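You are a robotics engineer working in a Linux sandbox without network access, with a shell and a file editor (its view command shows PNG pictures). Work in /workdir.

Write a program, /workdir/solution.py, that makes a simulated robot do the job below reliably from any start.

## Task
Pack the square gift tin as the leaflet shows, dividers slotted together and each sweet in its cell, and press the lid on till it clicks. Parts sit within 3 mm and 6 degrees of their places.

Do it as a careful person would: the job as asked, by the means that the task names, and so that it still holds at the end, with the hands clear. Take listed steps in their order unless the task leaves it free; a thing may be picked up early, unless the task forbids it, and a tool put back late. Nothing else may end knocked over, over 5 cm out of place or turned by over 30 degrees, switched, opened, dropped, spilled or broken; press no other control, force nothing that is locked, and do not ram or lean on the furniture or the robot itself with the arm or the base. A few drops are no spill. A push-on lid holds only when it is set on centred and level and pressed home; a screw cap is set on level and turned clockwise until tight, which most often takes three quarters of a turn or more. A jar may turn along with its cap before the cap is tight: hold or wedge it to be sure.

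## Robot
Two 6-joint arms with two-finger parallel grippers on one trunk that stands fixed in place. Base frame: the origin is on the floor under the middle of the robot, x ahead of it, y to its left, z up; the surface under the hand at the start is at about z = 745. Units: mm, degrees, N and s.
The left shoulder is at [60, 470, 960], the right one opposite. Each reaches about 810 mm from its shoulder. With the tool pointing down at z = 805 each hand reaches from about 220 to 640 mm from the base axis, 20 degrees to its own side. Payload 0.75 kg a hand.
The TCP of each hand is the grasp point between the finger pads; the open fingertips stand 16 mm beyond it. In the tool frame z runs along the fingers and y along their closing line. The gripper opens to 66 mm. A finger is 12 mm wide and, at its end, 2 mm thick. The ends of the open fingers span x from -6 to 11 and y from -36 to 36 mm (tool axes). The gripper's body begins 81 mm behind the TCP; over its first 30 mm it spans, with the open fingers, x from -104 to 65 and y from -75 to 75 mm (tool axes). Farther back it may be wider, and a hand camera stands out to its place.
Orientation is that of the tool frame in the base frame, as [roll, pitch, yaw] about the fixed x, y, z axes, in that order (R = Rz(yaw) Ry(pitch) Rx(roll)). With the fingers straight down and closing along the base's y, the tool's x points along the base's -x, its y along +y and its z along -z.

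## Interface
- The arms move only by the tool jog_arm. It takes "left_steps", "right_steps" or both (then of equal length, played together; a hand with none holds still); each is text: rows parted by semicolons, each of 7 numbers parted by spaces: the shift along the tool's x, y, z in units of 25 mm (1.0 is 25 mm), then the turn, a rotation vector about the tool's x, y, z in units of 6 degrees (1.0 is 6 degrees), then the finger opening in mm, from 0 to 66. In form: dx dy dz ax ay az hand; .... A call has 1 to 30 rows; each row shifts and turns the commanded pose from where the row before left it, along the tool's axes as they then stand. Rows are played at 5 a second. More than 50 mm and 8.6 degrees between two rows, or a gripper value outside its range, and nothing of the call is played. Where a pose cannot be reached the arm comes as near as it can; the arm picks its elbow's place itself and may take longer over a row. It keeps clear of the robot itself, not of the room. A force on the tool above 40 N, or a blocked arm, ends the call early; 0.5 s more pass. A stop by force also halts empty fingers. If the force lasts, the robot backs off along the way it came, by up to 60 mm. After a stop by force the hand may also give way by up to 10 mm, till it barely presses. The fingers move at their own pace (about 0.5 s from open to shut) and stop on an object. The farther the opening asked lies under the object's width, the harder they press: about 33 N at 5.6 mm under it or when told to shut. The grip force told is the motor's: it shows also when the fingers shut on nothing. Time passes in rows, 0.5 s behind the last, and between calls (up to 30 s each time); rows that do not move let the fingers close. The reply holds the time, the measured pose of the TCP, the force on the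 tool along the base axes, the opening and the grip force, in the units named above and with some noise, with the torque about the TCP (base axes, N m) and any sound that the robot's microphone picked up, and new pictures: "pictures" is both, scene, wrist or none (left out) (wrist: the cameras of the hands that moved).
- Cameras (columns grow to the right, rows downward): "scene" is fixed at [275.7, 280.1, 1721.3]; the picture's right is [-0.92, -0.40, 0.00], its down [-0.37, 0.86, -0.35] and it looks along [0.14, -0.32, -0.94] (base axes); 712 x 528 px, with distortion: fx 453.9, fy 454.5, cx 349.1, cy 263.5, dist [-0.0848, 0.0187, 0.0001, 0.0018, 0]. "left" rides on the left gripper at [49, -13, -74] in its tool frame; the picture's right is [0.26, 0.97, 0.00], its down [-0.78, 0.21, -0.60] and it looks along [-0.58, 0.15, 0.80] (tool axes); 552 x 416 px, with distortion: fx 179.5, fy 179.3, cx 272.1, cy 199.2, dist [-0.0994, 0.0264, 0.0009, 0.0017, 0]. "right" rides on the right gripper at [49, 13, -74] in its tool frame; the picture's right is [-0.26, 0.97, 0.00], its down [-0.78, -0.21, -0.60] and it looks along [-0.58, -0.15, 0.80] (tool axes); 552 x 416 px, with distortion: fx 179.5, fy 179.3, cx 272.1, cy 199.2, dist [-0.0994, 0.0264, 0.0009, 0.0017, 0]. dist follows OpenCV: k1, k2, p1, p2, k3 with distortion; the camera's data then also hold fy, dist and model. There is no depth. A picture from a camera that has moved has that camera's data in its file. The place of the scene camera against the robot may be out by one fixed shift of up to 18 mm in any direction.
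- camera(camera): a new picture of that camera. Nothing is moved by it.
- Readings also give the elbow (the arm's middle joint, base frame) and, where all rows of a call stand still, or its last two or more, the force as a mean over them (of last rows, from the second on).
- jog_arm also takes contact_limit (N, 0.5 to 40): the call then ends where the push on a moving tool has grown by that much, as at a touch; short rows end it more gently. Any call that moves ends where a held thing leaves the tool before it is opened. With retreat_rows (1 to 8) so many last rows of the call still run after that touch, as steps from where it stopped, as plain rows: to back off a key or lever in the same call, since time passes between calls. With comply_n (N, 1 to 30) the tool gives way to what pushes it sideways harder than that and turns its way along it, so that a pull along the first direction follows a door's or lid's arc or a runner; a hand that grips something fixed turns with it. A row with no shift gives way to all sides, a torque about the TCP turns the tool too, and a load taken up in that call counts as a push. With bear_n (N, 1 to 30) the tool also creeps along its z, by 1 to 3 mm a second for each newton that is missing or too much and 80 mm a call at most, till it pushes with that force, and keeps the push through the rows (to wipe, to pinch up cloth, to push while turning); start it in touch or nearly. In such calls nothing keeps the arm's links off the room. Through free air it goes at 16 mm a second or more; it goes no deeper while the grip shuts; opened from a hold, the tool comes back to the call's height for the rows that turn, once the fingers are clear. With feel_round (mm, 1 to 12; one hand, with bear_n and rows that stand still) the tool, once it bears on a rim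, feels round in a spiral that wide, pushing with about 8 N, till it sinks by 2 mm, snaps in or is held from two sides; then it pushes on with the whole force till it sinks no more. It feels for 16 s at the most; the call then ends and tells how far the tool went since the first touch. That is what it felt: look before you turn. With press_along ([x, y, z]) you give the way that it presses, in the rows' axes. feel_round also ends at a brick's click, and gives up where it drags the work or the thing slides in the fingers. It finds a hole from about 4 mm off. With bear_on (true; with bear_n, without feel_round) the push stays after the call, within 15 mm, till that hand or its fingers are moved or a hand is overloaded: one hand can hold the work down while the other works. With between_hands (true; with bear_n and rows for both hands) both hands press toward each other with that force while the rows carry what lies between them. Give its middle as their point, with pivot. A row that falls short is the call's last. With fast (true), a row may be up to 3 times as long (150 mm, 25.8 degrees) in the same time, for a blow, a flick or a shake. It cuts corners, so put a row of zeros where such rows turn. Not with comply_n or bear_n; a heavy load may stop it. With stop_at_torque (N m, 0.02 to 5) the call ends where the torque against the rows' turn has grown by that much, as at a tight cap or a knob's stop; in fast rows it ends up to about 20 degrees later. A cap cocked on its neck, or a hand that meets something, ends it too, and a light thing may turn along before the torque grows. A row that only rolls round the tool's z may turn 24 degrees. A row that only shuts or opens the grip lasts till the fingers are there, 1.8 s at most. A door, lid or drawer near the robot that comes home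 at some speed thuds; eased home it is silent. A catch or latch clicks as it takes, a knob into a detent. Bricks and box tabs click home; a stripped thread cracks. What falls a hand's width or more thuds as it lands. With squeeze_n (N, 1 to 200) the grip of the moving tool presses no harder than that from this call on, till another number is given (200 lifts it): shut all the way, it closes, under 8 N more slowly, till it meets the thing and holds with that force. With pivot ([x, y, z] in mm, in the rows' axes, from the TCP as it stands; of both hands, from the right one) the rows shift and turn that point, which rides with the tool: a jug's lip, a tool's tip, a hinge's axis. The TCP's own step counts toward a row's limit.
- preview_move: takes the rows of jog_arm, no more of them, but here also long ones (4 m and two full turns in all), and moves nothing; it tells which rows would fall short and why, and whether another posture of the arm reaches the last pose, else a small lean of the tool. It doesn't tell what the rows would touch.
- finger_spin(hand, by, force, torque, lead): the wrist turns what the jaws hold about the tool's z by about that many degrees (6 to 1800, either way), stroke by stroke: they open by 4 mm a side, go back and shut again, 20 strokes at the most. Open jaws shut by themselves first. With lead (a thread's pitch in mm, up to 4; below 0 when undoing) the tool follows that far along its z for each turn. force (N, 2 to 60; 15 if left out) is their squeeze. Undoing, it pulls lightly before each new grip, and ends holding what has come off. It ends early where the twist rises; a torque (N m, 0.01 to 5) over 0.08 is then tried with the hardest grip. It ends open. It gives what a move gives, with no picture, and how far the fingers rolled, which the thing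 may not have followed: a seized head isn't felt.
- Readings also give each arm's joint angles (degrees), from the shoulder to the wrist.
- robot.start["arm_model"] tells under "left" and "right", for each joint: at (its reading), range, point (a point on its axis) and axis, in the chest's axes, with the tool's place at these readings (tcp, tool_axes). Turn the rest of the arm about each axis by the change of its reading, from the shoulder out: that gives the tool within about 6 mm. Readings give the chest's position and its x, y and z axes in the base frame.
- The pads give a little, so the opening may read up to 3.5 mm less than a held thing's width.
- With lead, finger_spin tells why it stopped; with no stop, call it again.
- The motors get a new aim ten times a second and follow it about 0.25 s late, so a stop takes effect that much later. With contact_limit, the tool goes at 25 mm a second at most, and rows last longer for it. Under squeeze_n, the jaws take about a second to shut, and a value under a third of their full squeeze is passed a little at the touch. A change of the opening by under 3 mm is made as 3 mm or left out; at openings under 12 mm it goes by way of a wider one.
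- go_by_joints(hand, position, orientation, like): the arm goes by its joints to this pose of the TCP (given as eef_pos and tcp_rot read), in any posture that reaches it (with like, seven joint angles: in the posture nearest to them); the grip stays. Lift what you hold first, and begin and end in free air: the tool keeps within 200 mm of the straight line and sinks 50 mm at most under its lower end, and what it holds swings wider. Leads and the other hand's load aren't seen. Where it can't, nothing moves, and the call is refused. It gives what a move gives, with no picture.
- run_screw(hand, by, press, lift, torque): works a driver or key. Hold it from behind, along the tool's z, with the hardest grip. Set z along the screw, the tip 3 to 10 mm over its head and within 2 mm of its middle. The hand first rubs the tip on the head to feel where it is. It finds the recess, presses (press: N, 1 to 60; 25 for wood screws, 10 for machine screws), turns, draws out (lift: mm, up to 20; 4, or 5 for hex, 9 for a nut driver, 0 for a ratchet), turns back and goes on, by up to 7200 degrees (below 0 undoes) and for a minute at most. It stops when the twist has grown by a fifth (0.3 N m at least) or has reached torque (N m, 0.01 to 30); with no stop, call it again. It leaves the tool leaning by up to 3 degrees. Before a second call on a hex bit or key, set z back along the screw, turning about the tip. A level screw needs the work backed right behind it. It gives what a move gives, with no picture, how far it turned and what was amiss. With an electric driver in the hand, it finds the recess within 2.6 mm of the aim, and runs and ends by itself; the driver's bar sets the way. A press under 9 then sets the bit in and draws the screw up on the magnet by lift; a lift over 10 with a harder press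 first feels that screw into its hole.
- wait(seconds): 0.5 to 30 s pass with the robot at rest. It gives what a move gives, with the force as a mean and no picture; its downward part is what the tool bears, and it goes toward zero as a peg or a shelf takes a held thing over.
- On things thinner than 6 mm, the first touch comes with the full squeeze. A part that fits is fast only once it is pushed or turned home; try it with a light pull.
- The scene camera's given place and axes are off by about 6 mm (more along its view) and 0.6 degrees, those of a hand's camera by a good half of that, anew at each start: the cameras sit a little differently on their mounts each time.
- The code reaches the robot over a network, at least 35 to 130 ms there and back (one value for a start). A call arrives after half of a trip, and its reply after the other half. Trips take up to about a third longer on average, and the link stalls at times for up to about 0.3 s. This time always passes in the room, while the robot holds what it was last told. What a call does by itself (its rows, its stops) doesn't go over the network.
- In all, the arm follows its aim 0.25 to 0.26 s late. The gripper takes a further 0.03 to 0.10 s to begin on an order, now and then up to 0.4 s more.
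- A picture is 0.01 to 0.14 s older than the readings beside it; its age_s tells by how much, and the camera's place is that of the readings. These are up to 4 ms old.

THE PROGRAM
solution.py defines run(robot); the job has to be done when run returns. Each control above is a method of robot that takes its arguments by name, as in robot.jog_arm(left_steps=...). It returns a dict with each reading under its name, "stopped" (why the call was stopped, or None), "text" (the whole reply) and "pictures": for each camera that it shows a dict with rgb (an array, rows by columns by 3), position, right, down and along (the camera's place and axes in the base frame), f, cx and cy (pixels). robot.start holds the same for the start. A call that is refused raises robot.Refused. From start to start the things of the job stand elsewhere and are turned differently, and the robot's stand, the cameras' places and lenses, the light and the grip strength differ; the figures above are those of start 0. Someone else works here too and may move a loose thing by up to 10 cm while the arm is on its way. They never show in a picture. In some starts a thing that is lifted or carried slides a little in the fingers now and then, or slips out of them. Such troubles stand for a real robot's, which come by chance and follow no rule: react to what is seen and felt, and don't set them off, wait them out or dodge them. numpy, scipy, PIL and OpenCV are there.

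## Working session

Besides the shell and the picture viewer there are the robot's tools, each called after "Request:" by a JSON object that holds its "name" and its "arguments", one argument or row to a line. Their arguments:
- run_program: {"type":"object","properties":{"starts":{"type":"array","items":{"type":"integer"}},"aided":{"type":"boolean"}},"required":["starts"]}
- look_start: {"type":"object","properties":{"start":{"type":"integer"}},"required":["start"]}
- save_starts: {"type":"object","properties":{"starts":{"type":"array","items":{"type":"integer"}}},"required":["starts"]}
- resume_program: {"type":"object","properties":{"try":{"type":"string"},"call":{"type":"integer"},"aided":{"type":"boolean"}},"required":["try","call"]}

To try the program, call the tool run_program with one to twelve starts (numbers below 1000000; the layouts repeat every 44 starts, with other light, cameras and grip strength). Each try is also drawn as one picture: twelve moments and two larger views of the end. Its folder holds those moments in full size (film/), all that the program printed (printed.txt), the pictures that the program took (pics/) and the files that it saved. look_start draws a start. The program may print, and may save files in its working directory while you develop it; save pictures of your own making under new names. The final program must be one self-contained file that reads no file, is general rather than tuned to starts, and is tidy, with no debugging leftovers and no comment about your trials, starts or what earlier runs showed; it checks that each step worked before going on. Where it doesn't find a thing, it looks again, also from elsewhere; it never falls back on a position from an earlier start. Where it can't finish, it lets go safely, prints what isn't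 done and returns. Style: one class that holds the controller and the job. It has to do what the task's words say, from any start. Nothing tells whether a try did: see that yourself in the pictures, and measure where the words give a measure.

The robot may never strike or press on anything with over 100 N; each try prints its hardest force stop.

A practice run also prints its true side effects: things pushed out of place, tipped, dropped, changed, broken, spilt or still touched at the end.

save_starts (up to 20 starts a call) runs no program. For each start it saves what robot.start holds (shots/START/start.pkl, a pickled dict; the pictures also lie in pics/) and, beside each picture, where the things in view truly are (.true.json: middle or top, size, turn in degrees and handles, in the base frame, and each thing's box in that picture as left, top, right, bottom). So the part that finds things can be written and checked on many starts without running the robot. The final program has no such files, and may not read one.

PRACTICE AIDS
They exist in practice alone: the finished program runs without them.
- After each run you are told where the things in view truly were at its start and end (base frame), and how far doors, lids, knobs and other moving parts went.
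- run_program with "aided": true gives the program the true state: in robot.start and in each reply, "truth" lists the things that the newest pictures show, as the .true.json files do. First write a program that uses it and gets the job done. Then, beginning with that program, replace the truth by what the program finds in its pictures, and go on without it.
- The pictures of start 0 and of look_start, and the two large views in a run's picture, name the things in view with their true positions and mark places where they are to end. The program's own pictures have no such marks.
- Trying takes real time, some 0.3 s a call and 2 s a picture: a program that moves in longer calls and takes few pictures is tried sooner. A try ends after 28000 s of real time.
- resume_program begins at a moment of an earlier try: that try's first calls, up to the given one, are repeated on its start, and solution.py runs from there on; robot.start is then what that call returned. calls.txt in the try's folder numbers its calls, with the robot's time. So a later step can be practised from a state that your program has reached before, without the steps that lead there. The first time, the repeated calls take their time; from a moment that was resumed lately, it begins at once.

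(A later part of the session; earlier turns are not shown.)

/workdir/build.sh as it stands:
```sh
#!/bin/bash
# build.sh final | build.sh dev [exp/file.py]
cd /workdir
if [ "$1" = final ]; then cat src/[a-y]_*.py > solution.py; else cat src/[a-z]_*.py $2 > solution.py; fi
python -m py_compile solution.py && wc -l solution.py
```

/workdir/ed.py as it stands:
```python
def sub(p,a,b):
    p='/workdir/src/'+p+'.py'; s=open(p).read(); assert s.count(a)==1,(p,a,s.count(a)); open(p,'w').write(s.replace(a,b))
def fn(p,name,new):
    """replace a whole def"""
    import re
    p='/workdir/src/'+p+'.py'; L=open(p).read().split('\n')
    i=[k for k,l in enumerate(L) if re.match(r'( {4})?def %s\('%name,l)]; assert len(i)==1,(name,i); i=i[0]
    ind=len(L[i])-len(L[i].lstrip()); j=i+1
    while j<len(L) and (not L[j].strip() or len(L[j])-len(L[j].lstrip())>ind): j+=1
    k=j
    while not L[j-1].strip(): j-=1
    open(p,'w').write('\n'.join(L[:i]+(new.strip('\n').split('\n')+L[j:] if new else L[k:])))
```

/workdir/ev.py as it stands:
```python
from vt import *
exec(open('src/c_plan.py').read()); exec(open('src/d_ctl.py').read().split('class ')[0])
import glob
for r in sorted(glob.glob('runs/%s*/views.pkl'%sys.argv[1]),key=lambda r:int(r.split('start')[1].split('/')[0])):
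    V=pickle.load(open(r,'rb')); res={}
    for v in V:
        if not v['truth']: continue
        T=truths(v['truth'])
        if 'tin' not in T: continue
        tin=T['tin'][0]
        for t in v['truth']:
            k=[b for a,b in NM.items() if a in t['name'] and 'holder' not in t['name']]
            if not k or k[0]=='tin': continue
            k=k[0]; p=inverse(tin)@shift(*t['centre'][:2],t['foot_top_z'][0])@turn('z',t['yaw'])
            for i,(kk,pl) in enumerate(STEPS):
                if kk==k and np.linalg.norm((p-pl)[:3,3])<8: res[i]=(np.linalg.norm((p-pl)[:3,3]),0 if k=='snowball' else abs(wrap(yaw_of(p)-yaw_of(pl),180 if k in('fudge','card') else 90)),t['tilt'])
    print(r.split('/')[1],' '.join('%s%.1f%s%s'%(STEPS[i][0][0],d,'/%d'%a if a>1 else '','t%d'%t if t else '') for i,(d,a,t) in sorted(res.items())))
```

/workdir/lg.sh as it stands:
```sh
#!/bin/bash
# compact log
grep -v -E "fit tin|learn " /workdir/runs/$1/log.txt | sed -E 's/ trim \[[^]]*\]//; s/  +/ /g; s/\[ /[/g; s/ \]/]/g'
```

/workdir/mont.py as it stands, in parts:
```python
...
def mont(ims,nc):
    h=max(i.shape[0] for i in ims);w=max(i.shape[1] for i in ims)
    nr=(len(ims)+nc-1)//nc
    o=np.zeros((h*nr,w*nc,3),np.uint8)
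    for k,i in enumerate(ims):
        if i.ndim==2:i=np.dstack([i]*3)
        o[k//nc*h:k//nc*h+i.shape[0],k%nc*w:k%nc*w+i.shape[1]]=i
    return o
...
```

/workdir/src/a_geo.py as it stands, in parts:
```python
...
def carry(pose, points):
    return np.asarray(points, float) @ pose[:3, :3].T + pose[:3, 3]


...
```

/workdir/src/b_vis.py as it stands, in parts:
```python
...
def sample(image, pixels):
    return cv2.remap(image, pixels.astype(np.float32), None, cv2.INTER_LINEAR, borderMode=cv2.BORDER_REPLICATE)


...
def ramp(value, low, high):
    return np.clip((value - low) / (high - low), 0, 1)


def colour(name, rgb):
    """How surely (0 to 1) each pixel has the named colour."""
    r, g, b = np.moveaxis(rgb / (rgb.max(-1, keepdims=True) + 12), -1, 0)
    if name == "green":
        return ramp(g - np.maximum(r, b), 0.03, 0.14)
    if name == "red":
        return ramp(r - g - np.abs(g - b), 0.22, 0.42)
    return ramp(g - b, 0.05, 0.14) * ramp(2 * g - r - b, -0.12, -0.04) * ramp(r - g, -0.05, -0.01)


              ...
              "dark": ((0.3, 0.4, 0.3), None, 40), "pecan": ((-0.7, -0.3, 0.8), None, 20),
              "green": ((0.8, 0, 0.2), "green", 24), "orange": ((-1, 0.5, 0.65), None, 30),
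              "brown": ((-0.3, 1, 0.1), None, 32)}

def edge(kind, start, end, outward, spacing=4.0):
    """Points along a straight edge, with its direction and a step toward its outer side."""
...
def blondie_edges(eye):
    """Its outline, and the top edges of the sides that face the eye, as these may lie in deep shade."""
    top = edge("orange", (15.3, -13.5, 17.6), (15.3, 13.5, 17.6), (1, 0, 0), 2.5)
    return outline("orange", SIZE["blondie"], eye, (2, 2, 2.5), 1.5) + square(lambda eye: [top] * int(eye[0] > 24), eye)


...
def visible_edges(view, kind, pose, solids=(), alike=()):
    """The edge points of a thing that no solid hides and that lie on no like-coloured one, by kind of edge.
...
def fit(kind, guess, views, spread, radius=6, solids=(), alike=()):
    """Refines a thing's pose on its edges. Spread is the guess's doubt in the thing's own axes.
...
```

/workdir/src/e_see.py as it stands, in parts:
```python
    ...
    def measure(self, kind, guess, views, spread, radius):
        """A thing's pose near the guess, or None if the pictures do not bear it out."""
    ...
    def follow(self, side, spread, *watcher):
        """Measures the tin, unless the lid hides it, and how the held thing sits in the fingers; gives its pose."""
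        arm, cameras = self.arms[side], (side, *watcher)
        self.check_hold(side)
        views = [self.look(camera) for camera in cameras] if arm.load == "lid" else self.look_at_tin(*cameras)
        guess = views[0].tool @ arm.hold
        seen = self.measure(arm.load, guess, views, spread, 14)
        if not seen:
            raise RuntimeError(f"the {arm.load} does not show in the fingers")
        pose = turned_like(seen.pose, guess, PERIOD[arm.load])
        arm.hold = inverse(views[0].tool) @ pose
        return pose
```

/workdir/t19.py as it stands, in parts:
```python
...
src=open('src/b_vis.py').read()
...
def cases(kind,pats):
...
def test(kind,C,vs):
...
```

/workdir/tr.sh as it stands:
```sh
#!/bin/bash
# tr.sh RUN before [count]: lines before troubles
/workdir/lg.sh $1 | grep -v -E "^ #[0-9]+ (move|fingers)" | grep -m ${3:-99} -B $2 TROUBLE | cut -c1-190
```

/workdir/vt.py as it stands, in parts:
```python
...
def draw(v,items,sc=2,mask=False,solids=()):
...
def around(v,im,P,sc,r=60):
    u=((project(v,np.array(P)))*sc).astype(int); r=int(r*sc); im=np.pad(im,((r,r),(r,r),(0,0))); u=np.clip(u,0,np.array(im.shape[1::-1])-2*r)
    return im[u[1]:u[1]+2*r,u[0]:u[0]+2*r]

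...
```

View /workdir/v/a.png

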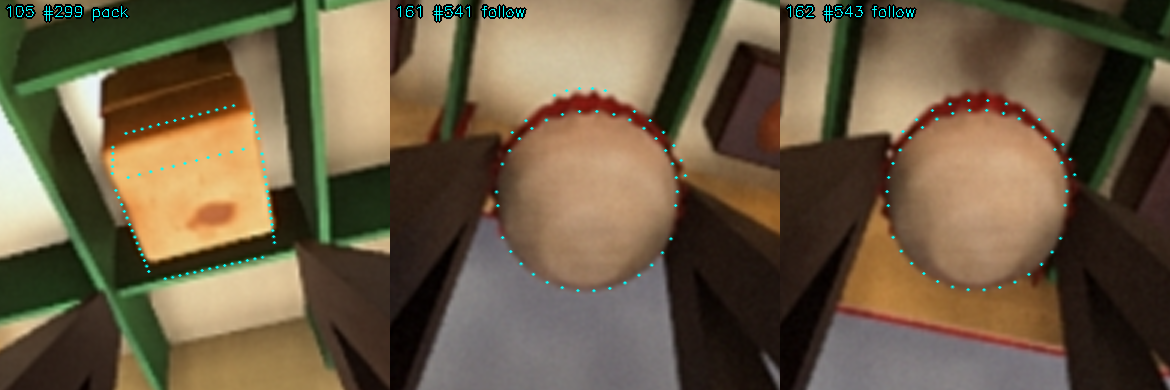

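```bash
cd /workdir && python - <<'E'
from ed import *
sub('b_vis','''    return ramp(g - b, 0.05, 0.14) * ramp(2''','''    if name == "orange":
        return ramp(r - 0.5 * g - 0.65 * b, 0.03, 0.4)
    return ramp(g - b, 0.05, 0.14) * ramp(2''')
sub('b_vis','"orange": ((-1, 0.5, 0.65), None, 30)','"orange": ((-1, 0.5, 0.65), "orange", 26)')
E
python - <<'E'
from t19 import *
import t19
C=cases('blondie',['019','020'])
test('blondie',C+C,[({},())])
t19.src=src.replace('int(eye[0] > 24)','0')
test('blondie',C+C,[({},())])
E
```

```text
       019_start11 104 pack_cell [-5.7  0.5] 0.58
       020_start4 104 follow_cell [-2.2  0.1] 0.36
       020_start4 105 pack_cell [-6.5  0.1] 0.68
       020_start4 106 pick_cell [-6.6 -0.3] 0.69
       019_start11 104 pack_cell [-5.7  1.1] 0.59
       020_start4 104 follow_cell [-2.1  0.2] 0.38
       020_start4 105 pack_cell [-6.6  0.2] 0.67
       020_start4 106 pick_cell [-6.6 -0.4] 0.66
{} ()
   pick 56 mean [ 0.05 -0.04  0.83] sd [0.14 0.04] min share 0.68
   follow_cell 82 mean [-0.5   0.09  0.78] sd [0.72 0.37] min share 0.36
   pack_cell 34 mean [-1.4   0.08  0.77] sd [1.86 0.48] min share 0.58
   pick_cell 16 mean [-1.12  0.04  0.91] sd [2.25 0.44] min share 0.66
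       019_start11 104 pack_cell [-5.7  0.5] 0.58
       020_start4 105 pack_cell [-6.5  0.1] 0.68
       020_start4 106 pick_cell [-6.6 -0.3] 0.69
       019_start11 104 pack_cell [-5.7  1.1] 0.59
       020_start4 105 pack_cell [-6.6  0.2] 0.67
       020_start4 106 pick_cell [-6.6 -0.4] 0.66
{} ()
   pick 56 mean [ 0.05 -0.04  0.97] sd [0.14 0.04] min share 0.79
   follow_cell 82 mean [-0.5   0.09  0.93] sd [0.72 0.37] min share 0.52
   pack_cell 34 mean [-1.41  0.09  0.82] sd [1.86 0.49] min share 0.58
   pick_cell 16 mean [-1.12  0.04  0.91] sd [2.25 0.44] min share 0.66
```

```bash
cd /workdir && python - <<'E'
from t19 import *
C=[c for c in cases('blondie',['019_start11','020_start4']) if (c[0],c[1].number) in (('019_start11',104),('020_start4',105))]
ims=[]
for run,v,tag,g,sol,al in C:
    v.rgb=v.rgb.astype(np.float32)
    r=fit('blondie',g,[v],(3,3,.3,.3,.3,4),14,sol,al)
    ims+= [around(v,draw(v,[('blondie',p)],4),carry(g,(0,0,15)),4,45) for p in (g,r.pose)]
    P=list(visible_edges(v,'blondie',g,sol,al))[0]; i=np.argmax(P.normal[:,1]+P.pixels[:,1]*0)+3
    print(sample(v.rgb,(P.pixels[i]+P.normal[i]*np.arange(-4,12)[:,None])[None])[0].astype(int).T)
cv2.imwrite('v/a.png',mont(ims,4))
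E
```

```text
[[253 246 235 239 251 255 254 254 253 252 244 221 177 127  87  69]
 [178 165 159 179 212 233 238 236 232 227 217 194 152 107  72  57]
 [ 92  88  93 123 163 187 193 191 187 182 174 154 118  77  45  30]]
[[236 238 241 232 178  92  47  37  34  32  29  26  25  24  27  37]
 [194 196 201 191 135  54  19  18  20  21  19  18  18  19  24  37]
 [123 127 133 126  81  20   0   4   7   8   7   6   7   6  10  22]]
```

View /workdir/v/a.png

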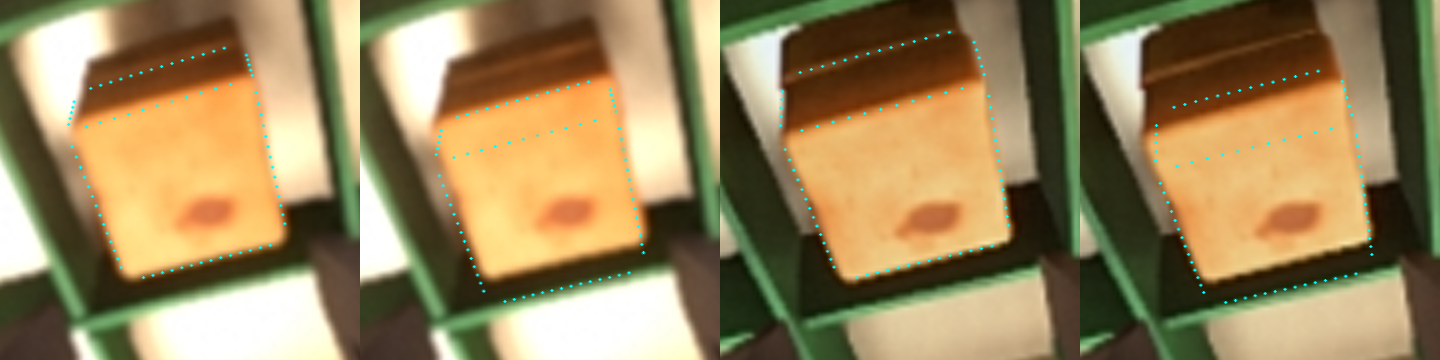

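```bash
cd /workdir && python - <<'E'
from ed import *
sub('b_vis','return ramp(r - 0.5 * g - 0.65 * b, 0.03, 0.4)','return ramp(rgb @ np.float32([1, -0.5, -0.65]), 22, 90)')
E
python - <<'E'
from t19 import *
import t19
C=cases('blondie',['019','020'])
test('blondie',C+C,[({},())])
t19.src=src.replace('int(eye[0] > 24)','0')
test('blondie',C+C,[({},())])
E
```

```text
       020_start8 101 pack_cell [-5.1 -0.1] 0.56
{} ()
   pick 56 mean [ 0.04 -0.04  0.83] sd [0.13 0.05] min share 0.68
   follow_cell 82 mean [-0.62  0.1   0.83] sd [0.61 0.37] min share 0.65
   pack_cell 34 mean [-0.53 -0.04  0.84] sd [0.95 0.28] min share 0.56
   pick_cell 16 mean [0.   0.11 0.99] sd [0.65 0.46] min share 0.92
       020_start8 101 pack_cell [-5.1 -0.1] 0.65
{} ()
   pick 56 mean [ 0.04 -0.04  0.97] sd [0.13 0.05] min share 0.79
   follow_cell 82 mean [-0.61  0.1   0.99] sd [0.61 0.37] min share 0.90
   pack_cell 34 mean [-0.66 -0.03  0.86] sd [0.94 0.28] min share 0.65
   pick_cell 16 mean [0.   0.11 0.99] sd [0.65 0.46] min share 0.92
```

```bash
cd /workdir && python - <<'E'
from ed import *
sub('b_vis','edge("orange", (15.3, -13.5, 17.6), (15.3, 13.5, 17.6), (1, 0, 0), 2.5)','edge("shade", (15.3, -13.5, 17.6), (15.3, 13.5, 17.6), (1, 0, 0), 1.6)')
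sub('b_vis','''              "brown": ((-0.3, 1, 0.1), None, 32)}''','''              "brown": ((-0.3, 1, 0.1), None, 32), "shade": ((-0.5, -0.5, 0), None, 24)}''')
E
python - <<'E'
from t19 import *
import t19
C=cases('blondie',['019','020'])
test('blondie',C+C+C,[({},())])
E
./tr.sh 020_start2 5; ./tr.sh 020_start4 3;  ./tr.sh 020_start10 3; ./tr.sh 020_start8 3 1; for s in 2 4 7 10; do ./lg.sh 020_start$s | grep -E "PICK" | cut -d' ' -f3,4,7,8 | tr '\n' ';' | sed 's/right/R/g; s/left/L/g'; echo; done
```

```text
       020_start8 99 follow_cell [-2.6  0.2] 0.93
       020_start8 99 follow_cell [-2.6  0.1] 0.93
       020_start8 99 follow_cell [-2.6  0.1] 0.93
{} ()
   pick 84 mean [ 0.39 -0.04  0.8 ] sd [0.43 0.05] min share 0.66
   follow_cell 123 mean [-0.95  0.09  0.96] sd [0.77 0.37] min share 0.83
   pack_cell 51 mean [-0.29 -0.05  0.84] sd [0.56 0.28] min share 0.58
   pick_cell 24 mean [0.   0.11 0.98] sd [0.66 0.46] min share 0.92
 stock [('snowball', [392.0, -118.0], 0, 0.33), ('snowball', [463.0, -128.0], 0, 0.31), ('snowball', [534.0, -139.0], 0, 0.27), ('snowball', [341.0, -168.0], 0, 0.27)]
 PICK right snowball [534. -139.] [60. 0.] cost 15.1 lean 24 roll 0 4 yaw 30 turn -45
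 fit snowball [135] at [532.3 -139.5 748.5] 0.0 d [-2.1 -0.9 -0.2 0. -0. 0.] n 32 0.58
 fit snowball [136] at [532.7 -139.4 748.3] 0.0 d [0.4 0.1 -0.3 0. -0. 0.] n 26 0.49
 #464 jog_arm {'stopped in row 7 (right hand)': 'the held thing left the tool; the commanded pose is now the measured one'} stopped in row 7 (right hand): the held thing left the tool; the c
TROUBLE the right arm stopped: stopped in row 7 (right hand): the held thing left the tool; the commanded pose is now the measured one
SNAP 624 ('lid', array([0. , 0. , 40.5])) t 1114
 PICK left lid [663. 309.] [0. 0.] cost 5.2 lean 16 roll 0 0 yaw -92 turn 0
 fit lid [180] at [656. 306.1 745.4] -2.2 d [-7.2 -3.2 -0.1 0. 0.1 0.3] n 53 0.33
TROUBLE the lid is not where it was
 PICK right fudge [614. -191.] [0. 60.] cost 20.9 lean 16 roll 0 0 yaw 10 turn 0
 fit fudge [115] at [614.5 -191.1 748.8] 99.9 d [0. 0. 0. 0. 0. 0.] n 0 0.00
 fit fudge [115] at [614.5 -191.1 748.8] -170.1 d [0. 0. 0. -0. 0. -0.] n 0 0.00
TROUBLE the fudge is not where it was
SNAP 250 ('blondie', array([0., 0., 4.])) t 497
 PICK right blondie [603. -234.] [0. 0.] cost 7.8 lean 8 roll 0 0 yaw -16 turn 90
 fit blondie [91] at [603.7 -233.9 748.1] 74.0 d [0. -0.7 0. 0. 0. 0.1] n 0 0.00
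TROUBLE the blondie is not where it was
L tin [465. 117.];L card [0. -30.];L card [0. 30.];L card [30. 0.];L card [-30. 0.];R blondie [0. 0.];R blondie [0. 0.];R fudge [-60. 0.];L fudge [60. -60.];R fudge [-60. 0.];L fudge [60. 60.];R fudge [-60. -60.];R fudge [-60. 60.];R snowball [60. 0.];R snowball [60. 0.];R snowball [0. -60.];L snowball [0. -60.];R snowball [0. 60.];R snowball [-60. 0.];L lid [0. 0.];
L tin [477. 55.];L card [0. 30.];L card [0. -30.];L card [30. 0.];L card [-30. 0.];R blondie [0. 0.];R blondie [0. 0.];L blondie [0. 0.];R fudge [-60. 0.];L fudge [60. 60.];R fudge [-60. 0.];L fudge [-60. 60.];R fudge [60. -60.];R fudge [-60. -60.];R snowball [-60. 0.];L snowball [0. 60.];R snowball [-60. 0.];L snowball [60. 0.];L snowball [60. 0.];R snowball [-60. 0.];R snowball [0. -60.];L lid [0. 0.];L lid [0. 0.];
L tin [524. 38.];L card [0. -30.];L card [0. 30.];L card [30. 0.];L card [-30. 0.];R blondie [0. 0.];R blondie [0. 0.];R fudge [0. 60.];L fudge [60. -60.];R fudge [60. 60.];R fudge [-60. -60.];R fudge [-60. -60.];R fudge [-60. 60.];R snowball [60. 0.];R snowball [0. -60.];R snowball [0. 60.];R snowball [-60. 0.];L lid [0. 0.];
L tin [546. 40.];L card [0. -30.];L card [0. 30.];L card [30. 0.];L card [-30. 0.];R blondie [0. 0.];R blondie [0. 0.];L blondie [0. 0.];R fudge [0. 60.];R fudge [0. -60.];L fudge [60. -60.];R fudge [0. 60.];L fudge [60. 60.];R fudge [-60. -60.];R fudge [-60. 60.];R fudge [-60. 60.];R snowball [60. 0.];R snowball [0. -60.];R snowball [0. 60.];R snowball [-60. 0.];L lid [0. 0.];
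```

```bash
cd /workdir && python - <<'E'
from ed import *
sub('e_see','''        seen = self.measure(arm.load, guess, views, spread, 14)
''','''        seen = (self.measure(arm.load, guess, views, spread, 14)
                or self.measure(arm.load, guess, views, np.multiply(spread, 2.5), 36))
''')
E
./build.sh dev
```

```text
1636 solution.py
```

Request:
{"name": "run_program", "arguments": {
  "starts": [3,5,7,8,9,6,11,15,18,19,20,26],
  "aided": true
}}

```text
start 3: the program ran to its end; ended at 463 s after 241 calls; force stops 0; side effects: none; picture: runs/021_start3/film.png
truly, at the start (base frame, mm): square gift tin middle [491.0, 98.0, 772.0], turned 36.0 degrees; card divider middle [335.0, 415.0, 767.0], turned -119.0 degrees; card divider middle [370.0, 396.0, 767.0], turned -119.0 degrees; card divider middle [405.0, 376.0, 767.0], turned -119.0 degrees; card divider middle [440.0, 357.0, 767.0], turned -119.0 degrees; pecan fudge square middle [373.0, -200.0, 762.0], turned -79.0 degrees; pecan fudge square middle [463.0, -267.0, 762.0], turned -72.0 degrees; pecan fudge square middle [495.0, -160.0, 762.0], turned -65.0 degrees; pecan fudge square middle [532.0, -274.0, 762.0], turned -79.0 degrees; snowball cookie middle [392.0, -257.0, 765.0], turned -72.0 degrees; snowball cookie middle [443.0, -206.0, 765.0], turned -65.0 degrees; snowball cookie middle [514.0, -217.0, 765.0], turned -79.0 degrees; snowball cookie middle [584.0, -228.0, 765.0], turned -72.0 degrees; blondie square middle [410.0, -314.0, 758.0], turned -65.0 degrees; blondie square middle [565.0, -167.0, 758.0], turned -79.0 degrees; square tin lid middle [656.0, 379.0, 767.0], turned 165.0 degrees
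truly, at the end (base frame, mm): square gift tin middle [306.0, 428.0, 792.0], turned 57.0 degrees; card divider middle [283.0, 443.0, 776.0], turned -123.0 degrees; card divider middle [371.0, 395.0, 767.0], turned -119.0 degrees; card divider middle [405.0, 377.0, 767.0], turned -119.0 degrees; card divider middle [440.0, 357.0, 767.0], turned -119.0 degrees; pecan fudge square middle [373.0, -200.0, 762.0], turned -79.0 degrees; pecan fudge square middle [463.0, -267.0, 762.0], turned -72.0 degrees; pecan fudge square middle [495.0, -160.0, 762.0], turned -65.0 degrees; pecan fudge square middle [532.0, -274.0, 762.0], turned -79.0 degrees; snowball cookie middle [392.0, -257.0, 765.0], turned -72.0 degrees; snowball cookie middle [443.0, -206.0, 765.0], turned -65.0 degrees; snowball cookie middle [514.0, -217.0, 765.0], turned -79.0 degrees; snowball cookie middle [584.0, -228.0, 765.0], turned -72.0 degrees; blondie square middle [410.0, -314.0, 758.0], turned -65.0 degrees; blondie square middle [565.0, -167.0, 758.0], turned -79.0 degrees; square tin lid middle [656.0, 379.0, 767.0], turned 165.0 degrees
#146 the tin is not where it was
#162 the tin is not to be seen
#175 the tin is not to be seen
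#188 the tin is not to be seen
#201 the tin is not to be seen
#214 the tin is not to be seen
Not done: card, card, card, card, blondie, blondie, fudge, fudge, fudge, fudge, snowball, snowball, snowball, snowball, lid (the tin is not to be seen).
calls 241 sim 463 real 541

start 5: the program ran to its end; ended at 1116 s after 628 calls; force stops 0; side effects: none; picture: runs/021_start5/film.png
truly, at the start (base frame, mm): square gift tin middle [454.0, 76.0, 772.0], turned -14.0 degrees; card divider middle [281.0, 309.0, 767.0], turned -84.0 degrees; card divider middle [320.0, 314.0, 767.0], turned -84.0 degrees; card divider middle [360.0, 318.0, 767.0], turned -84.0 degrees; card divider middle [400.0, 323.0, 767.0], turned -84.0 degrees; pecan fudge square middle [407.0, -132.0, 762.0], turned -111.0 degrees; pecan fudge square middle [447.0, -237.0, 762.0], turned -104.0 degrees; pecan fudge square middle [531.0, -163.0, 762.0], turned -97.0 degrees; pecan fudge square middle [502.0, -280.0, 762.0], turned -111.0 degrees; snowball cookie middle [393.0, -191.0, 765.0], turned -104.0 degrees; snowball cookie middle [462.0, -175.0, 765.0], turned -97.0 degrees; snowball cookie middle [517.0, -221.0, 765.0], turned -111.0 degrees; snowball cookie middle [571.0, -268.0, 765.0], turned -104.0 degrees; blondie square middle [378.0, -249.0, 758.0], turned -97.0 degrees; blondie square middle [587.0, -206.0, 758.0], turned -111.0 degrees; square tin lid middle [550.0, 316.0, 767.0], turned -90.0 degrees
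truly, at the end (base frame, mm): square gift tin middle [336.0, 44.0, 772.0], turned 3.0 degrees; square tin lid middle [336.0, 44.0, 808.0], turned -87.0 degrees; divider holder middle [339.0, 316.0, 753.0], turned -83.0 degrees; green gumdrop middle [362.0, 606.0, 770.0], turned -90.0 degrees; lollipop middle [482.0, 612.0, 781.0], turned -90.0 degrees; red gumdrop middle [422.0, 606.0, 770.0], turned -90.0 degrees; yellow gumdrop middle [392.0, 654.0, 770.0], turned -90.0 degrees; lollipop middle [547.0, 612.0, 781.0], turned -90.0 degrees; candy board middle [462.0, 630.0, 754.0], turned -90.0 degrees; oblong serving dish middle [486.0, -214.0, 750.0], turned -104.0 degrees; peppermint stick middle [514.0, 655.0, 768.0], turned -90.0 degrees; green tree cookie middle [402.0, 750.0, 788.0], turned -90.0 degrees; green tree cookie middle [452.0, 750.0, 788.0], turned -90.0 degrees; white tree cookie middle [502.0, 750.0, 796.0], turned -90.0 degrees; short slotted holder middle [477.0, 750.0, 753.0], turned -90.0 degrees; white tree cookie middle [552.0, 750.0, 796.0], turned -90.0 degrees
The tin is packed and its lid has clicked.
calls 628 sim 1116 real 1438

start 7: the program ran to its end; ended at 980 s after 548 calls; force stops 0; side effects: none; picture: runs/021_start7/film.png
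truly, at the start (base frame, mm): square gift tin middle [522.0, 40.0, 772.0], turned -80.0 degrees; card divider middle [312.0, 281.0, 767.0], turned -101.0 degrees; card divider middle [351.0, 273.0, 767.0], turned -101.0 degrees; card divider middle [390.0, 266.0, 767.0], turned -101.0 degrees; card divider middle [429.0, 258.0, 767.0], turned -101.0 degrees; pecan fudge square middle [397.0, -217.0, 762.0], turned -94.0 degrees; pecan fudge square middle [465.0, -306.0, 762.0], turned -87.0 degrees; pecan fudge square middle [525.0, -212.0, 762.0], turned -80.0 degrees; pecan fudge square middle [530.0, -332.0, 762.0], turned -94.0 degrees; snowball cookie middle [400.0, -277.0, 765.0], turned -87.0 degrees; snowball cookie middle [462.0, -242.0, 765.0], turned -80.0 degrees; snowball cookie middle [528.0, -272.0, 765.0], turned -94.0 degrees; snowball cookie middle [593.0, -301.0, 765.0], turned -87.0 degrees; blondie square middle [402.0, -337.0, 758.0], turned -80.0 degrees; blondie square middle [590.0, -237.0, 758.0], turned -94.0 degrees; square tin lid middle [595.0, 323.0, 767.0], turned -80.0 degrees
truly, at the end (base frame, mm): square gift tin middle [338.0, -5.0, 772.0], turned -88.0 degrees; square tin lid middle [338.0, -5.0, 808.0], turned -88.0 degrees; green gumdrop middle [362.0, 556.0, 770.0], turned -90.0 degrees; lollipop middle [482.0, 562.0, 781.0], turned -90.0 degrees; red gumdrop middle [422.0, 556.0, 770.0], turned -90.0 degrees; divider holder middle [369.0, 270.0, 753.0], turned -101.0 degrees; yellow gumdrop middle [392.0, 604.0, 770.0], turned -90.0 degrees; lollipop middle [547.0, 562.0, 781.0], turned -90.0 degrees; candy board middle [462.0, 580.0, 754.0], turned -90.0 degrees; oblong serving dish middle [496.0, -273.0, 750.0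], turned -87.0 degrees; peppermint stick middle [514.0, 605.0, 768.0], turned -90.0 degrees; green tree cookie middle [402.0, 700.0, 788.0], turned -90.0 degrees; green tree cookie middle [452.0, 700.0, 788.0], turned -90.0 degrees; white tree cookie middle [502.0, 700.0, 796.0], turned -90.0 degrees; short slotted holder middle [477.0, 700.0, 753.0], turned -90.0 degrees; white tree cookie middle [552.0, 700.0, 796.0], turned -90.0 degrees
The tin is packed and its lid has clicked.
calls 548 sim 980 real 1172

start 8: the program ran to its end; ended at 535 s after 281 calls; force stops 1, the hardest at 40 N; side effects: none; picture: runs/021_start8/film.png
truly, at the start (base frame, mm): square gift tin middle [504.0, 65.0, 772.0], turned -84.0 degrees; card divider middle [306.0, 340.0, 767.0], turned -101.0 degrees; card divider middle [345.0, 333.0, 767.0], turned -101.0 degrees; card divider middle [384.0, 325.0, 767.0], turned -101.0 degrees; card divider middle [424.0, 318.0, 767.0], turned -101.0 degrees; pecan fudge square middle [402.0, -165.0, 762.0], turned -106.0 degrees; pecan fudge square middle [451.0, -266.0, 762.0], turned -99.0 degrees; pecan fudge square middle [528.0, -184.0, 762.0], turned -92.0 degrees; pecan fudge square middle [510.0, -303.0, 762.0], turned -106.0 degrees; snowball cookie middle [393.0, -225.0, 765.0], turned -99.0 degrees; snowball cookie middle [461.0, -202.0, 765.0], turned -92.0 degrees; snowball cookie middle [519.0, -244.0, 765.0], turned -106.0 degrees; snowball cookie middle [578.0, -285.0, 765.0], turned -99.0 degrees; blondie square middle [384.0, -284.0, 758.0], turned -92.0 degrees; blondie square middle [587.0, -221.0, 758.0], turned -106.0 degrees; square tin lid middle [645.0, 407.0, 767.0], turned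 -90.0 degrees
truly, at the end (base frame, mm): square gift tin middle [437.0, 477.0, 790.0], turned -12.0 degrees; card divider middle [442.0, 505.0, 775.0], turned -12.0 degrees; card divider middle [340.0, 324.0, 802.0], turned -101.0 degrees; card divider middle [388.0, 338.0, 778.0], turned -101.0 degrees; card divider middle [424.0, 320.0, 780.0], turned -101.0 degrees; pecan fudge square middle [402.0, -165.0, 762.0], turned -106.0 degrees; pecan fudge square middle [451.0, -266.0, 762.0], turned -99.0 degrees; pecan fudge square middle [528.0, -184.0, 762.0], turned -92.0 degrees; pecan fudge square middle [510.0, -303.0, 762.0], turned -106.0 degrees; snowball cookie middle [393.0, -225.0, 765.0], turned -99.0 degrees; snowball cookie middle [461.0, -202.0, 765.0], turned -92.0 degrees; snowball cookie middle [519.0, -244.0, 765.0], turned -106.0 degrees; snowball cookie middle [578.0, -285.0, 765.0], turned -99.0 degrees; blondie square middle [384.0, -284.0, 758.0], turned -92.0 degrees; blondie square middle [587.0, -221.0, 758.0], turned -106.0 degrees; square tin lid middle [646.0, 408.0, 767.0], turned -90.0 degrees
#182 the tin is not where it was
#199 the tin is not to be seen
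#212 the tin is not to be seen
#225 the tin is not to be seen
#238 the tin is not to be seen
#251 the tin is not to be seen
Not done: card, card, card, blondie, blondie, fudge, fudge, fudge, fudge, snowball, snowball, snowball, snowball, lid (the tin is not to be seen).
#275 the left arm stopped: stopped in row 7 (left hand): the force on the tool passed its limit at 40 N (the readings are from after the stop)
calls 281 sim 535 real 588

start 9: the program ran to its end; ended at 1074 s after 578 calls; force stops 0; side effects: none; picture: runs/021_start9/film.png
truly, at the start (base frame, mm): square gift tin middle [427.0, -123.0, 772.0], turned -91.0 degrees; card divider middle [287.0, 194.0, 767.0], turned -87.0 degrees; card divider middle [327.0, 196.0, 767.0], turned -87.0 degrees; card divider middle [367.0, 198.0, 767.0], turned -87.0 degrees; card divider middle [407.0, 201.0, 767.0], turned -87.0 degrees; pecan fudge square middle [410.0, -321.0, 762.0], turned -92.0 degrees; pecan fudge square middle [482.0, -407.0, 762.0], turned -85.0 degrees; pecan fudge square middle [537.0, -310.0, 762.0], turned -78.0 degrees; pecan fudge square middle [548.0, -429.0, 762.0], turned -92.0 degrees; snowball cookie middle [415.0, -381.0, 765.0], turned -85.0 degrees; snowball cookie middle [476.0, -343.0, 765.0], turned -78.0 degrees; snowball cookie middle [543.0, -369.0, 765.0], turned -92.0 degrees; snowball cookie middle [609.0, -396.0, 765.0], turned -85.0 degrees; blondie square middle [420.0, -440.0, 758.0], turned -78.0 degrees; blondie square middle [604.0, -332.0, 758.0], turned -92.0 degrees; square tin lid middle [543.0, 119.0, 767.0], turned -88.0 degrees
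truly, at the end (base frame, mm): square gift tin middle [311.0, -60.0, 772.0], turned -93.0 degrees; square tin lid middle [311.0, -60.0, 808.0], turned -93.0 degrees; green gumdrop middle [362.0, 456.0, 770.0], turned -90.0 degrees; lollipop middle [482.0, 462.0, 781.0], turned -90.0 degrees; red gumdrop middle [422.0, 456.0, 770.0], turned -90.0 degrees; yellow gumdrop middle [392.0, 504.0, 770.0], turned -90.0 degrees; candy board middle [462.0, 480.0, 754.0], turned -90.0 degrees; lollipop middle [547.0, 462.0, 781.0], turned -90.0 degrees; green tree cookie middle [402.0, 600.0, 788.0], turned -90.0 degrees; peppermint stick middle [514.0, 505.0, 768.0], turned -90.0 degrees; green tree cookie middle [452.0, 600.0, 788.0], turned -90.0 degrees; oblong serving dish middle [511.0, -372.0, 750.0], turned -85.0 degrees; white tree cookie middle [502.0, 600.0, 796.0], turned -90.0 degrees; short slotted holder middle [477.0, 600.0, 753.0], turned -90.0 degrees; white tree cookie middle [552.0, 600.0, 796.0], turned -90.0 degrees; divider holder middle [347.0, 197.0, 753.0], turned -87.0 degrees
The tin is packed and its lid has clicked.
calls 578 sim 1074 real 1350

start 6: the program ran to its end; ended at 1144 s after 622 calls; force stops 0; side effects: none; picture: runs/021_start6/film.png
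truly, at the start (base frame, mm): 
truly, at the end (base frame, mm): square gift tin middle [377.0, 12.0, 772.0], turned 2.0 degrees; square tin lid middle [377.0, 12.0, 808.0], turned -88.0 degrees; divider holder middle [421.0, 323.0, 753.0], turned -96.0 degrees; green gumdrop middle [412.0, 606.0, 770.0], turned -90.0 degrees; red gumdrop middle [472.0, 606.0, 770.0], turned -90.0 degrees; lollipop middle [532.0, 612.0, 781.0], turned -90.0 degrees; yellow gumdrop middle [442.0, 654.0, 770.0], turned -90.0 degrees; candy board middle [512.0, 630.0, 754.0], turned -90.0 degrees; lollipop middle [597.0, 612.0, 781.0], turned -90.0 degrees; oblong serving dish middle [516.0, -231.0, 750.0], turned -92.0 degrees; peppermint stick middle [564.0, 655.0, 768.0], turned -90.0 degrees; green tree cookie middle [452.0, 750.0, 788.0], turned -90.0 degrees; green tree cookie middle [502.0, 750.0, 788.0], turned -90.0 degrees; white tree cookie middle [552.0, 750.0, 796.0], turned -90.0 degrees; short slotted holder middle [527.0, 750.0, 753.0], turned -90.0 degrees
#386 the fudge is not where it was
The tin is packed and its lid has clicked.
calls 622 sim 1144 real 1515

start 11: the program ran to its end; ended at 1334 s after 775 calls; force stops 0; side effects: none; picture: runs/021_start11/film.png
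truly, at the start (base frame, mm): 
truly, at the end (base frame, mm): square gift tin middle [362.0, -4.0, 772.0], turned -91.0 degrees; square tin lid middle [362.0, -4.0, 808.0], turned -91.0 degrees; green gumdrop middle [412.0, 556.0, 770.0], turned -90.0 degrees; red gumdrop middle [472.0, 556.0, 770.0], turned -90.0 degrees; lollipop middle [532.0, 562.0, 781.0], turned -90.0 degrees; divider holder middle [382.0, 272.0, 753.0], turned -88.0 degrees; yellow gumdrop middle [442.0, 604.0, 770.0], turned -90.0 degrees; candy board middle [512.0, 580.0, 754.0], turned -90.0 degrees; lollipop middle [597.0, 562.0, 781.0], turned -90.0 degrees; oblong serving dish middle [521.0, -268.0, 750.0], turned -84.0 degrees; peppermint stick middle [564.0, 605.0, 768.0], turned -90.0 degrees; green tree cookie middle [452.0, 700.0, 788.0], turned -90.0 degrees; green tree cookie middle [502.0, 700.0, 788.0], turned -90.0 degrees; white tree cookie middle [552.0, 700.0, 796.0], turned -90.0 degrees; short slotted holder middle [527.0, 700.0, 753.0], turned -90.0 degrees; white tree cookie middle [602.0, 700.0, 796.0], turned -90.0 degrees
#692 the snowball is not where it was
The tin is packed and its lid has clicked.
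calls 775 sim 1334 real 1769

start 15: the program ran to its end; ended at 1165 s after 682 calls; force stops 0; side effects: none; picture: runs/021_start15/film.png
truly, at the start (base frame, mm): 
truly, at the end (base frame, mm): square gift tin middle [335.0, 9.0, 772.0], turned 180.0 degrees; square tin lid middle [335.0, 9.0, 808.0], turned 180.0 degrees; green gumdrop middle [362.0, 556.0, 770.0], turned -90.0 degrees; lollipop middle [482.0, 562.0, 781.0], turned -90.0 degrees; red gumdrop middle [422.0, 556.0, 770.0], turned -90.0 degrees; yellow gumdrop middle [392.0, 604.0, 770.0], turned -90.0 degrees; divider holder middle [347.0, 271.0, 753.0], turned -97.0 degrees; lollipop middle [547.0, 562.0, 781.0], turned -90.0 degrees; candy board middle [462.0, 580.0, 754.0], turned -90.0 degrees; oblong serving dish middle [422.0, -230.0, 750.0], turned -92.0 degrees; peppermint stick middle [514.0, 605.0, 768.0], turned -90.0 degrees; green tree cookie middle [402.0, 700.0, 788.0], turned -90.0 degrees; green tree cookie middle [452.0, 700.0, 788.0], turned -90.0 degrees; white tree cookie middle [502.0, 700.0, 796.0], turned -90.0 degrees; short slotted holder middle [477.0, 700.0, 753.0], turned -90.0 degrees; white tree cookie middle [552.0, 700.0, 796.0], turned -90.0 degrees
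#656 the lid does not go over the rim
The tin is packed and its lid has clicked.
calls 682 sim 1165 real 1541

start 18: the program ran to its end; ended at 1094 s after 625 calls; force stops 0; side effects: none; picture: runs/021_start18/film.png
truly, at the start (base frame, mm): 
truly, at the end (base frame, mm): square gift tin middle [390.0, 19.0, 772.0], turned 1.0 degrees; square tin lid middle [390.0, 19.0, 808.0], turned -89.0 degrees; green gumdrop middle [412.0, 556.0, 770.0], turned -90.0 degrees; divider holder middle [394.0, 298.0, 753.0], turned -78.0 degrees; red gumdrop middle [472.0, 556.0, 770.0], turned -90.0 degrees; lollipop middle [532.0, 562.0, 781.0], turned -90.0 degrees; yellow gumdrop middle [442.0, 604.0, 770.0], turned -90.0 degrees; candy board middle [512.0, 580.0, 754.0], turned -90.0 degrees; lollipop middle [597.0, 562.0, 781.0], turned -90.0 degrees; oblong serving dish middle [536.0, -270.0, 750.0], turned -88.0 degrees; peppermint stick middle [564.0, 605.0, 768.0], turned -90.0 degrees; green tree cookie middle [452.0, 700.0, 788.0], turned -90.0 degrees; green tree cookie middle [502.0, 700.0, 788.0], turned -90.0 degrees; white tree cookie middle [552.0, 700.0, 796.0], turned -90.0 degrees; short slotted holder middle [527.0, 700.0, 753.0], turned -90.0 degrees; white tree cookie middle [602.0, 700.0, 796.0], turned -90.0 degrees
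The tin is packed and its lid has clicked.
calls 625 sim 1094 real 1428

start 19: the program ran to its end; ended at 754 s after 396 calls; force stops 0; side effects: none; picture: runs/021_start19/film.png
truly, at the start (base frame, mm): 
truly, at the end (base frame, mm): square gift tin middle [327.0, 32.0, 772.0], turned -85.0 degrees; card divider middle [301.0, 396.0, 767.0], turned -74.0 degrees; card divider middle [358.0, 34.0, 763.0], turned -85.0 degrees; card divider middle [378.0, 416.0, 767.0], turned -74.0 degrees; card divider middle [297.0, 29.0, 763.0], turned -85.0 degrees; pecan fudge square middle [346.0, -108.0, 762.0], turned -95.0 degrees; pecan fudge square middle [413.0, -198.0, 762.0], turned -88.0 degrees; pecan fudge square middle [474.0, -105.0, 762.0], turned -81.0 degrees; pecan fudge square middle [477.0, -225.0, 762.0], turned -95.0 degrees; snowball cookie middle [348.0, -168.0, 765.0], turned -88.0 degrees; snowball cookie middle [411.0, -134.0, 765.0], turned -81.0 degrees; snowball cookie middle [476.0, -165.0, 765.0], turned -95.0 degrees; snowball cookie middle [541.0, -195.0, 765.0], turned -88.0 degrees; blondie square middle [349.0, -228.0, 758.0], turned -81.0 degrees; blondie square middle [539.0, -131.0, 758.0], turned -95.0 degrees; square tin lid middle [695.0, 462.0, 767.0], turned -40.0 degrees
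#249 the divider has not gone home
#311 the divider has not gone home
#322 the tin is not where it was
#337 the tin is not where it was
#354 the tin is not where it was
#369 the tin is not where it was
Not done: card, card, blondie, blondie, fudge, fudge, fudge, fudge, snowball, snowball, snowball, snowball, lid (the tin is not where it was).
calls 396 sim 754 real 950

start 20: the program ran to its end; ended at 947 s after 538 calls; force stops 0; side effects: none; picture: runs/021_start20/film.png
truly, at the start (base frame, mm): 
truly, at the end (base frame, mm): square gift tin middle [336.0, -4.0, 772.0], turned -179.0 degrees; square tin lid middle [336.0, -4.0, 808.0], turned 91.0 degrees; green gumdrop middle [362.0, 556.0, 770.0], turned -90.0 degrees; lollipop middle [482.0, 562.0, 781.0], turned -90.0 degrees; red gumdrop middle [422.0, 556.0, 770.0], turned -90.0 degrees; divider holder middle [362.0, 314.0, 753.0], turned -92.0 degrees; yellow gumdrop middle [392.0, 604.0, 770.0], turned -90.0 degrees; oblong serving dish middle [454.0, -290.0, 750.0], turned -88.0 degrees; lollipop middle [547.0, 562.0, 781.0], turned -90.0 degrees; candy board middle [462.0, 580.0, 754.0], turned -90.0 degrees; peppermint stick middle [514.0, 605.0, 768.0], turned -90.0 degrees; green tree cookie middle [402.0, 700.0, 788.0], turned -90.0 degrees; green tree cookie middle [452.0, 700.0, 788.0], turned -90.0 degrees; white tree cookie middle [502.0, 700.0, 796.0], turned -90.0 degrees; short slotted holder middle [477.0, 700.0, 753.0], turned -90.0 degrees; white tree cookie middle [552.0, 700.0, 796.0], turned -90.0 degrees
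The tin is packed and its lid has clicked.
calls 538 sim 947 real 1166

start 26: the program ran to its end; ended at 1039 s after 581 calls; force stops 0; side effects: none; picture: runs/021_start26/film.png
truly, at the start (base frame, mm): 
truly, at the end (base frame, mm): square gift tin middle [349.0, 1.0, 772.0], turned -90.0 degrees; square tin lid middle [349.0, 1.0, 808.0], turned -90.0 degrees; green gumdrop middle [362.0, 506.0, 770.0], turned -90.0 degrees; lollipop middle [482.0, 512.0, 781.0], turned -90.0 degrees; red gumdrop middle [422.0, 506.0, 770.0], turned -90.0 degrees; yellow gumdrop middle [392.0, 554.0, 770.0], turned -90.0 degrees; lollipop middle [547.0, 512.0, 781.0], turned -90.0 degrees; candy board middle [462.0, 530.0, 754.0], turned -90.0 degrees; oblong serving dish middle [483.0, -333.0, 750.0], turned -100.0 degrees; peppermint stick middle [514.0, 555.0, 768.0], turned -90.0 degrees; green tree cookie middle [402.0, 650.0, 788.0], turned -90.0 degrees; green tree cookie middle [452.0, 650.0, 788.0], turned -90.0 degrees; white tree cookie middle [502.0, 650.0, 796.0], turned -90.0 degrees; divider holder middle [343.0, 194.0, 753.0], turned -97.0 degrees; short slotted holder middle [477.0, 650.0, 753.0], turned -90.0 degrees; white tree cookie middle [552.0, 650.0, 796.0], turned -90.0 degrees
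The tin is packed and its lid has clicked.
calls 581 sim 1039 real 1356
```

```bash
cd /workdir; python ev.py 021; ./lg.sh 021_start3 | sed -n '/SNAP/,/TROUBLE/p' | sed -n '1,/TROUBLE/p' | grep -v "fit card" | cut -c1-130 | tail -32; grep "fit tin" runs/021_start3/log.txt | sed -E 's/  +/ /g' | sed -n '26,38p'
```

```text
021_start3 c6.0t3
021_start5 c0.6 c0.4 c0.6t179 c0.4t180 b1.4 b1.4/2 f3.1 f1.6/2 f2.0 f1.0 s0.9 s2.3 s0.2 s1.3 l1.5
021_start6 c0.1 c0.1 c0.1t180 c1.0t180 b1.0 b1.4 f1.9 f1.1 f1.3 f2.1 s2.2 s1.5 s0.1 s1.3 l1.5
021_start7 c1.0 c1.0 c1.0t180 c0.1t177 b1.4 b1.4/2 f1.1 f1.0 f0.1 f1.1/90 s1.5 s1.3 s0.9 s1.5 l1.8
021_start8 c1.5t5
021_start9 c1.1 c0.6 c0.4t178 c0.6t180 b0.0 b0.0 f2.2 f2.0 f2.5 f0.8 s1.3 s0.2 s0.2 s0.9 l1.5
021_start11 c1.4 c1.0 c1.0t180 c1.4t180 b4.1/3 b2.2 f1.0 f2.2 f2.1 f0.1/2 s1.0 s1.0 s1.5 s1.0 l2.1
021_start15 c0.5 c1.5 c0.5t180 c1.1/2t180 b3.2 b1.0 f0.1 f2.3 f0.9 f1.4 s1.0 s1.0 s0.0 s1.0 l1.5
021_start18 c1.5 c0.5 c1.1t176 c1.1t180 b1.4 b1.4 f0.1 f2.9/2 f1.1/90 f1.3 s1.4 s0.0 s1.4 s1.4 l1.1t1
021_start19 c0.6 c1.2t180 c5.1t175
021_start20 c1.1 c1.1 c1.1/1t176 c1.1/2t179 b0.0 b0.0 f0.9 f2.2 f1.0 f0.9 s1.0 s1.0 s2.2 s1.4 l1.1t1
021_start26 c0.0 c1.4 c0.0t180 c0.0t180 b1.4 b1.4 f1.0 f1.4/2 f2.2 f2.0/3 s1.0 s1.0 s1.0 s0.0 l1.8
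 #112 fingers l (0,) {} 1.4 32.4
 #112 fingers r (0,) {} 0.0 25.9
 #113 move r [385.2 -169.5 895.4] miss [-1.3 -1.5 0.7] F [1.2, 1.5, -0.2] gap 0.0
 #114 move l [331.4 419.7 829.5] miss [0.3 0.3 -0.8] F [2.9, -0.4, -0.2] gap 1.4
 #115 move l [349.8 14.6 829.5] miss [-3. 0. 2.1] F [-3.2, 6.2, -0.8] gap 1.4
 follow card in tin [4.27 31.85 73.32] [3.55 -0.13 -0.21] tip [0.14 -0.48 14.11]
 #118 move l [347.6 13.8 814.1] miss [-1.1 0.1 -0.9] F [0.6, -1.7, -1.1] gap 1.4
 #119 move l [338. 13.6 812.1] miss [0.9 0.8 -0.5] F [3.6, -5.0, -0.2] gap 1.4
 follow card in tin [-0.04 29.52 52.87] [-2.73 -5.42 0.19] tip [0.44 -0.04 14.28]
 #123 move l [334.9 14.2 801.3] miss [0.9 1.7 0.2] F [-0.1, 0.9, -0.4] gap 1.4
 follow card in tin [-0.65 32.9 41.85] [3.5 -0.66 -0.72] tip [0.83 -0.76 14.85]
 OFFSET card [0. 30. 4.] [-0.65 2.9 37.85 3.5 -0.69 -0.7]
 #126 move l [336.7 13.9 797.7] miss [-1.2 0.4 -0.4] F [0.2, -0.8, -2.2] gap 1.4
 #127 move l [336.7 13.9 797.7] miss [-0.4 1.3 -1.3] F [0.2, -0.3, -0.8] gap 1.4
 #128 move l [336.7 13.9 797.7] miss [0.4 -1. -0.1] F [3.5, -4.8, 0.0] gap 1.4
 #129 move l [336.7 13.9 797.7] miss [0.3 -0.7 -0.1] F [2.2, -2.3, -0.6] gap 1.4
 follow card in tin [0.79 28.07 39.04] [-3.46 0.55 0.73] tip [0.25 -0.44 13.84]
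 OFFSET card [0. 30. 4.] [0.79 -1.93 35.04 -3.46 0.53 0.74]
 #132 move l [336. 14.4 779.6] miss [-0.6 1.6 0.2] F [-1.7, 4.3, -0.2] gap 1.4
 follow card in tin [-0.44 33.67 19.77] [4.82 -0.46 -0.23] tip [0.47 -1.26 15.19]
 OFFSET card [0. 30. 4.] [-0.44 3.67 15.77 4.82 -0.47 -0.21]
 #135 move l [336. 13.8 760.1] miss [1.4 -1.8 7.6] F [-1.5, 0.8, 3.5] gap 1.7
 follow card in tin [-0.13 30.45 9.1] [-2.29 -0.58 0.08] tip [0.76 -0.18 13.75]
 OFFSET card [0. 30. 4.] [-0.13 0.45 5.1 -2.29 -0.59 0.06]
 follow card in tin [-0.36 30.33 9.12] [-2.52 -0.67 0.01] tip [0.97 -0.1 13.69]
 OFFSET card [0. 30. 4.] [-0.36 0.33 5.12 -2.52 -0.67 -0.01]
 #140 move l [338. 11. 796.6] miss [-2.9 2.5 -4.1] F [-0.2, 1.7, -3.1] gap 1.4
 #141 move l [338. 11. 796.6] miss [-0.9 1. -1.8] F [2.2, -3.5, -2.2] gap 1.4
 #142 move l [338. 11. 796.6] miss [0.5 -1.6 1.5] F [1.7, -3.3, -0.9] gap 1.4
 #143 move l [338. 11. 796.6] miss [0.4 -1. 0.7] F [2.0, -3.8, -1.8] gap 1.4
 #144 move l [338. 11. 796.6] miss [-0.5 -0. 0.6] F [1.3, -1.8, -2.1] gap 1.4
TROUBLE the tin is not where it was
 fit tin [35, 36] at [342.6 -15.5 744.1] 0.8 d [-0.6 -0. -0.9 0.3 0.2 -0.1] n 259 0.92
 fit tin [35] at [343.3 -15.3 744.3] 0.9 d [ 0.7 0.2 0.2 -0.1 -0.1 0.1] n 128 0.96
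 fit tin [36] at [342.6 -16.3 744.1] 0.9 d [-0. -0.8 -0. -0.1 0.1 0.1] n 144 0.96
 fit tin [37] at [340.8 -14.9 744.6] 1.1 d [-1.8 0.6 -0.4 -0. -0. 0.3] n 115 0.92
 fit tin [38, 39] at [340. -15.5 744.3] 0.8 d [-0.9 -0.6 -0.7 0.2 0.2 -0.3] n 232 0.84
 fit tin [38] at [340.7 -15.1 744.6] 1.0 d [ 0.8 0.4 0.3 -0.1 -0.2 0.2] n 116 0.93
 fit tin [39] at [339.9 -16. 744.1] 1.0 d [-0. -0.5 -0.2 -0.1 0. 0.2] n 140 0.91
 fit tin [40, 41] at [336.3 -15. 744.6] 1.3 d [-3.6 0.6 -0.4 0.4 0.2 0.6] n 193 0.80
 fit tin [40] at [337.3 -14.6 744.8] 1.5 d [ 1. 0.3 0.2 -0.1 -0.1 0.2] n 114 0.95
 fit tin [41] at [336.3 -15.6 744.2] 1.5 d [-0.1 -0.6 -0.4 -0.2 0. 0.2] n 116 0.94
 fit tin [42, 43] at [336.4 -15. 744.6] 1.5 d [ 0.1 -0. -0.4 0.3 0.1 0.2] n 207 0.86
 fit tin [42] at [337. -14.8 744.6] 1.6 d [ 0.6 0.1 0.1 -0.1 -0. 0.1] n 113 0.93
 fit tin [43] at [336.3 -15.4 744.3] 1.6 d [-0.1 -0.4 -0.2 -0.2 0.1 0.1] n 110 0.90
```

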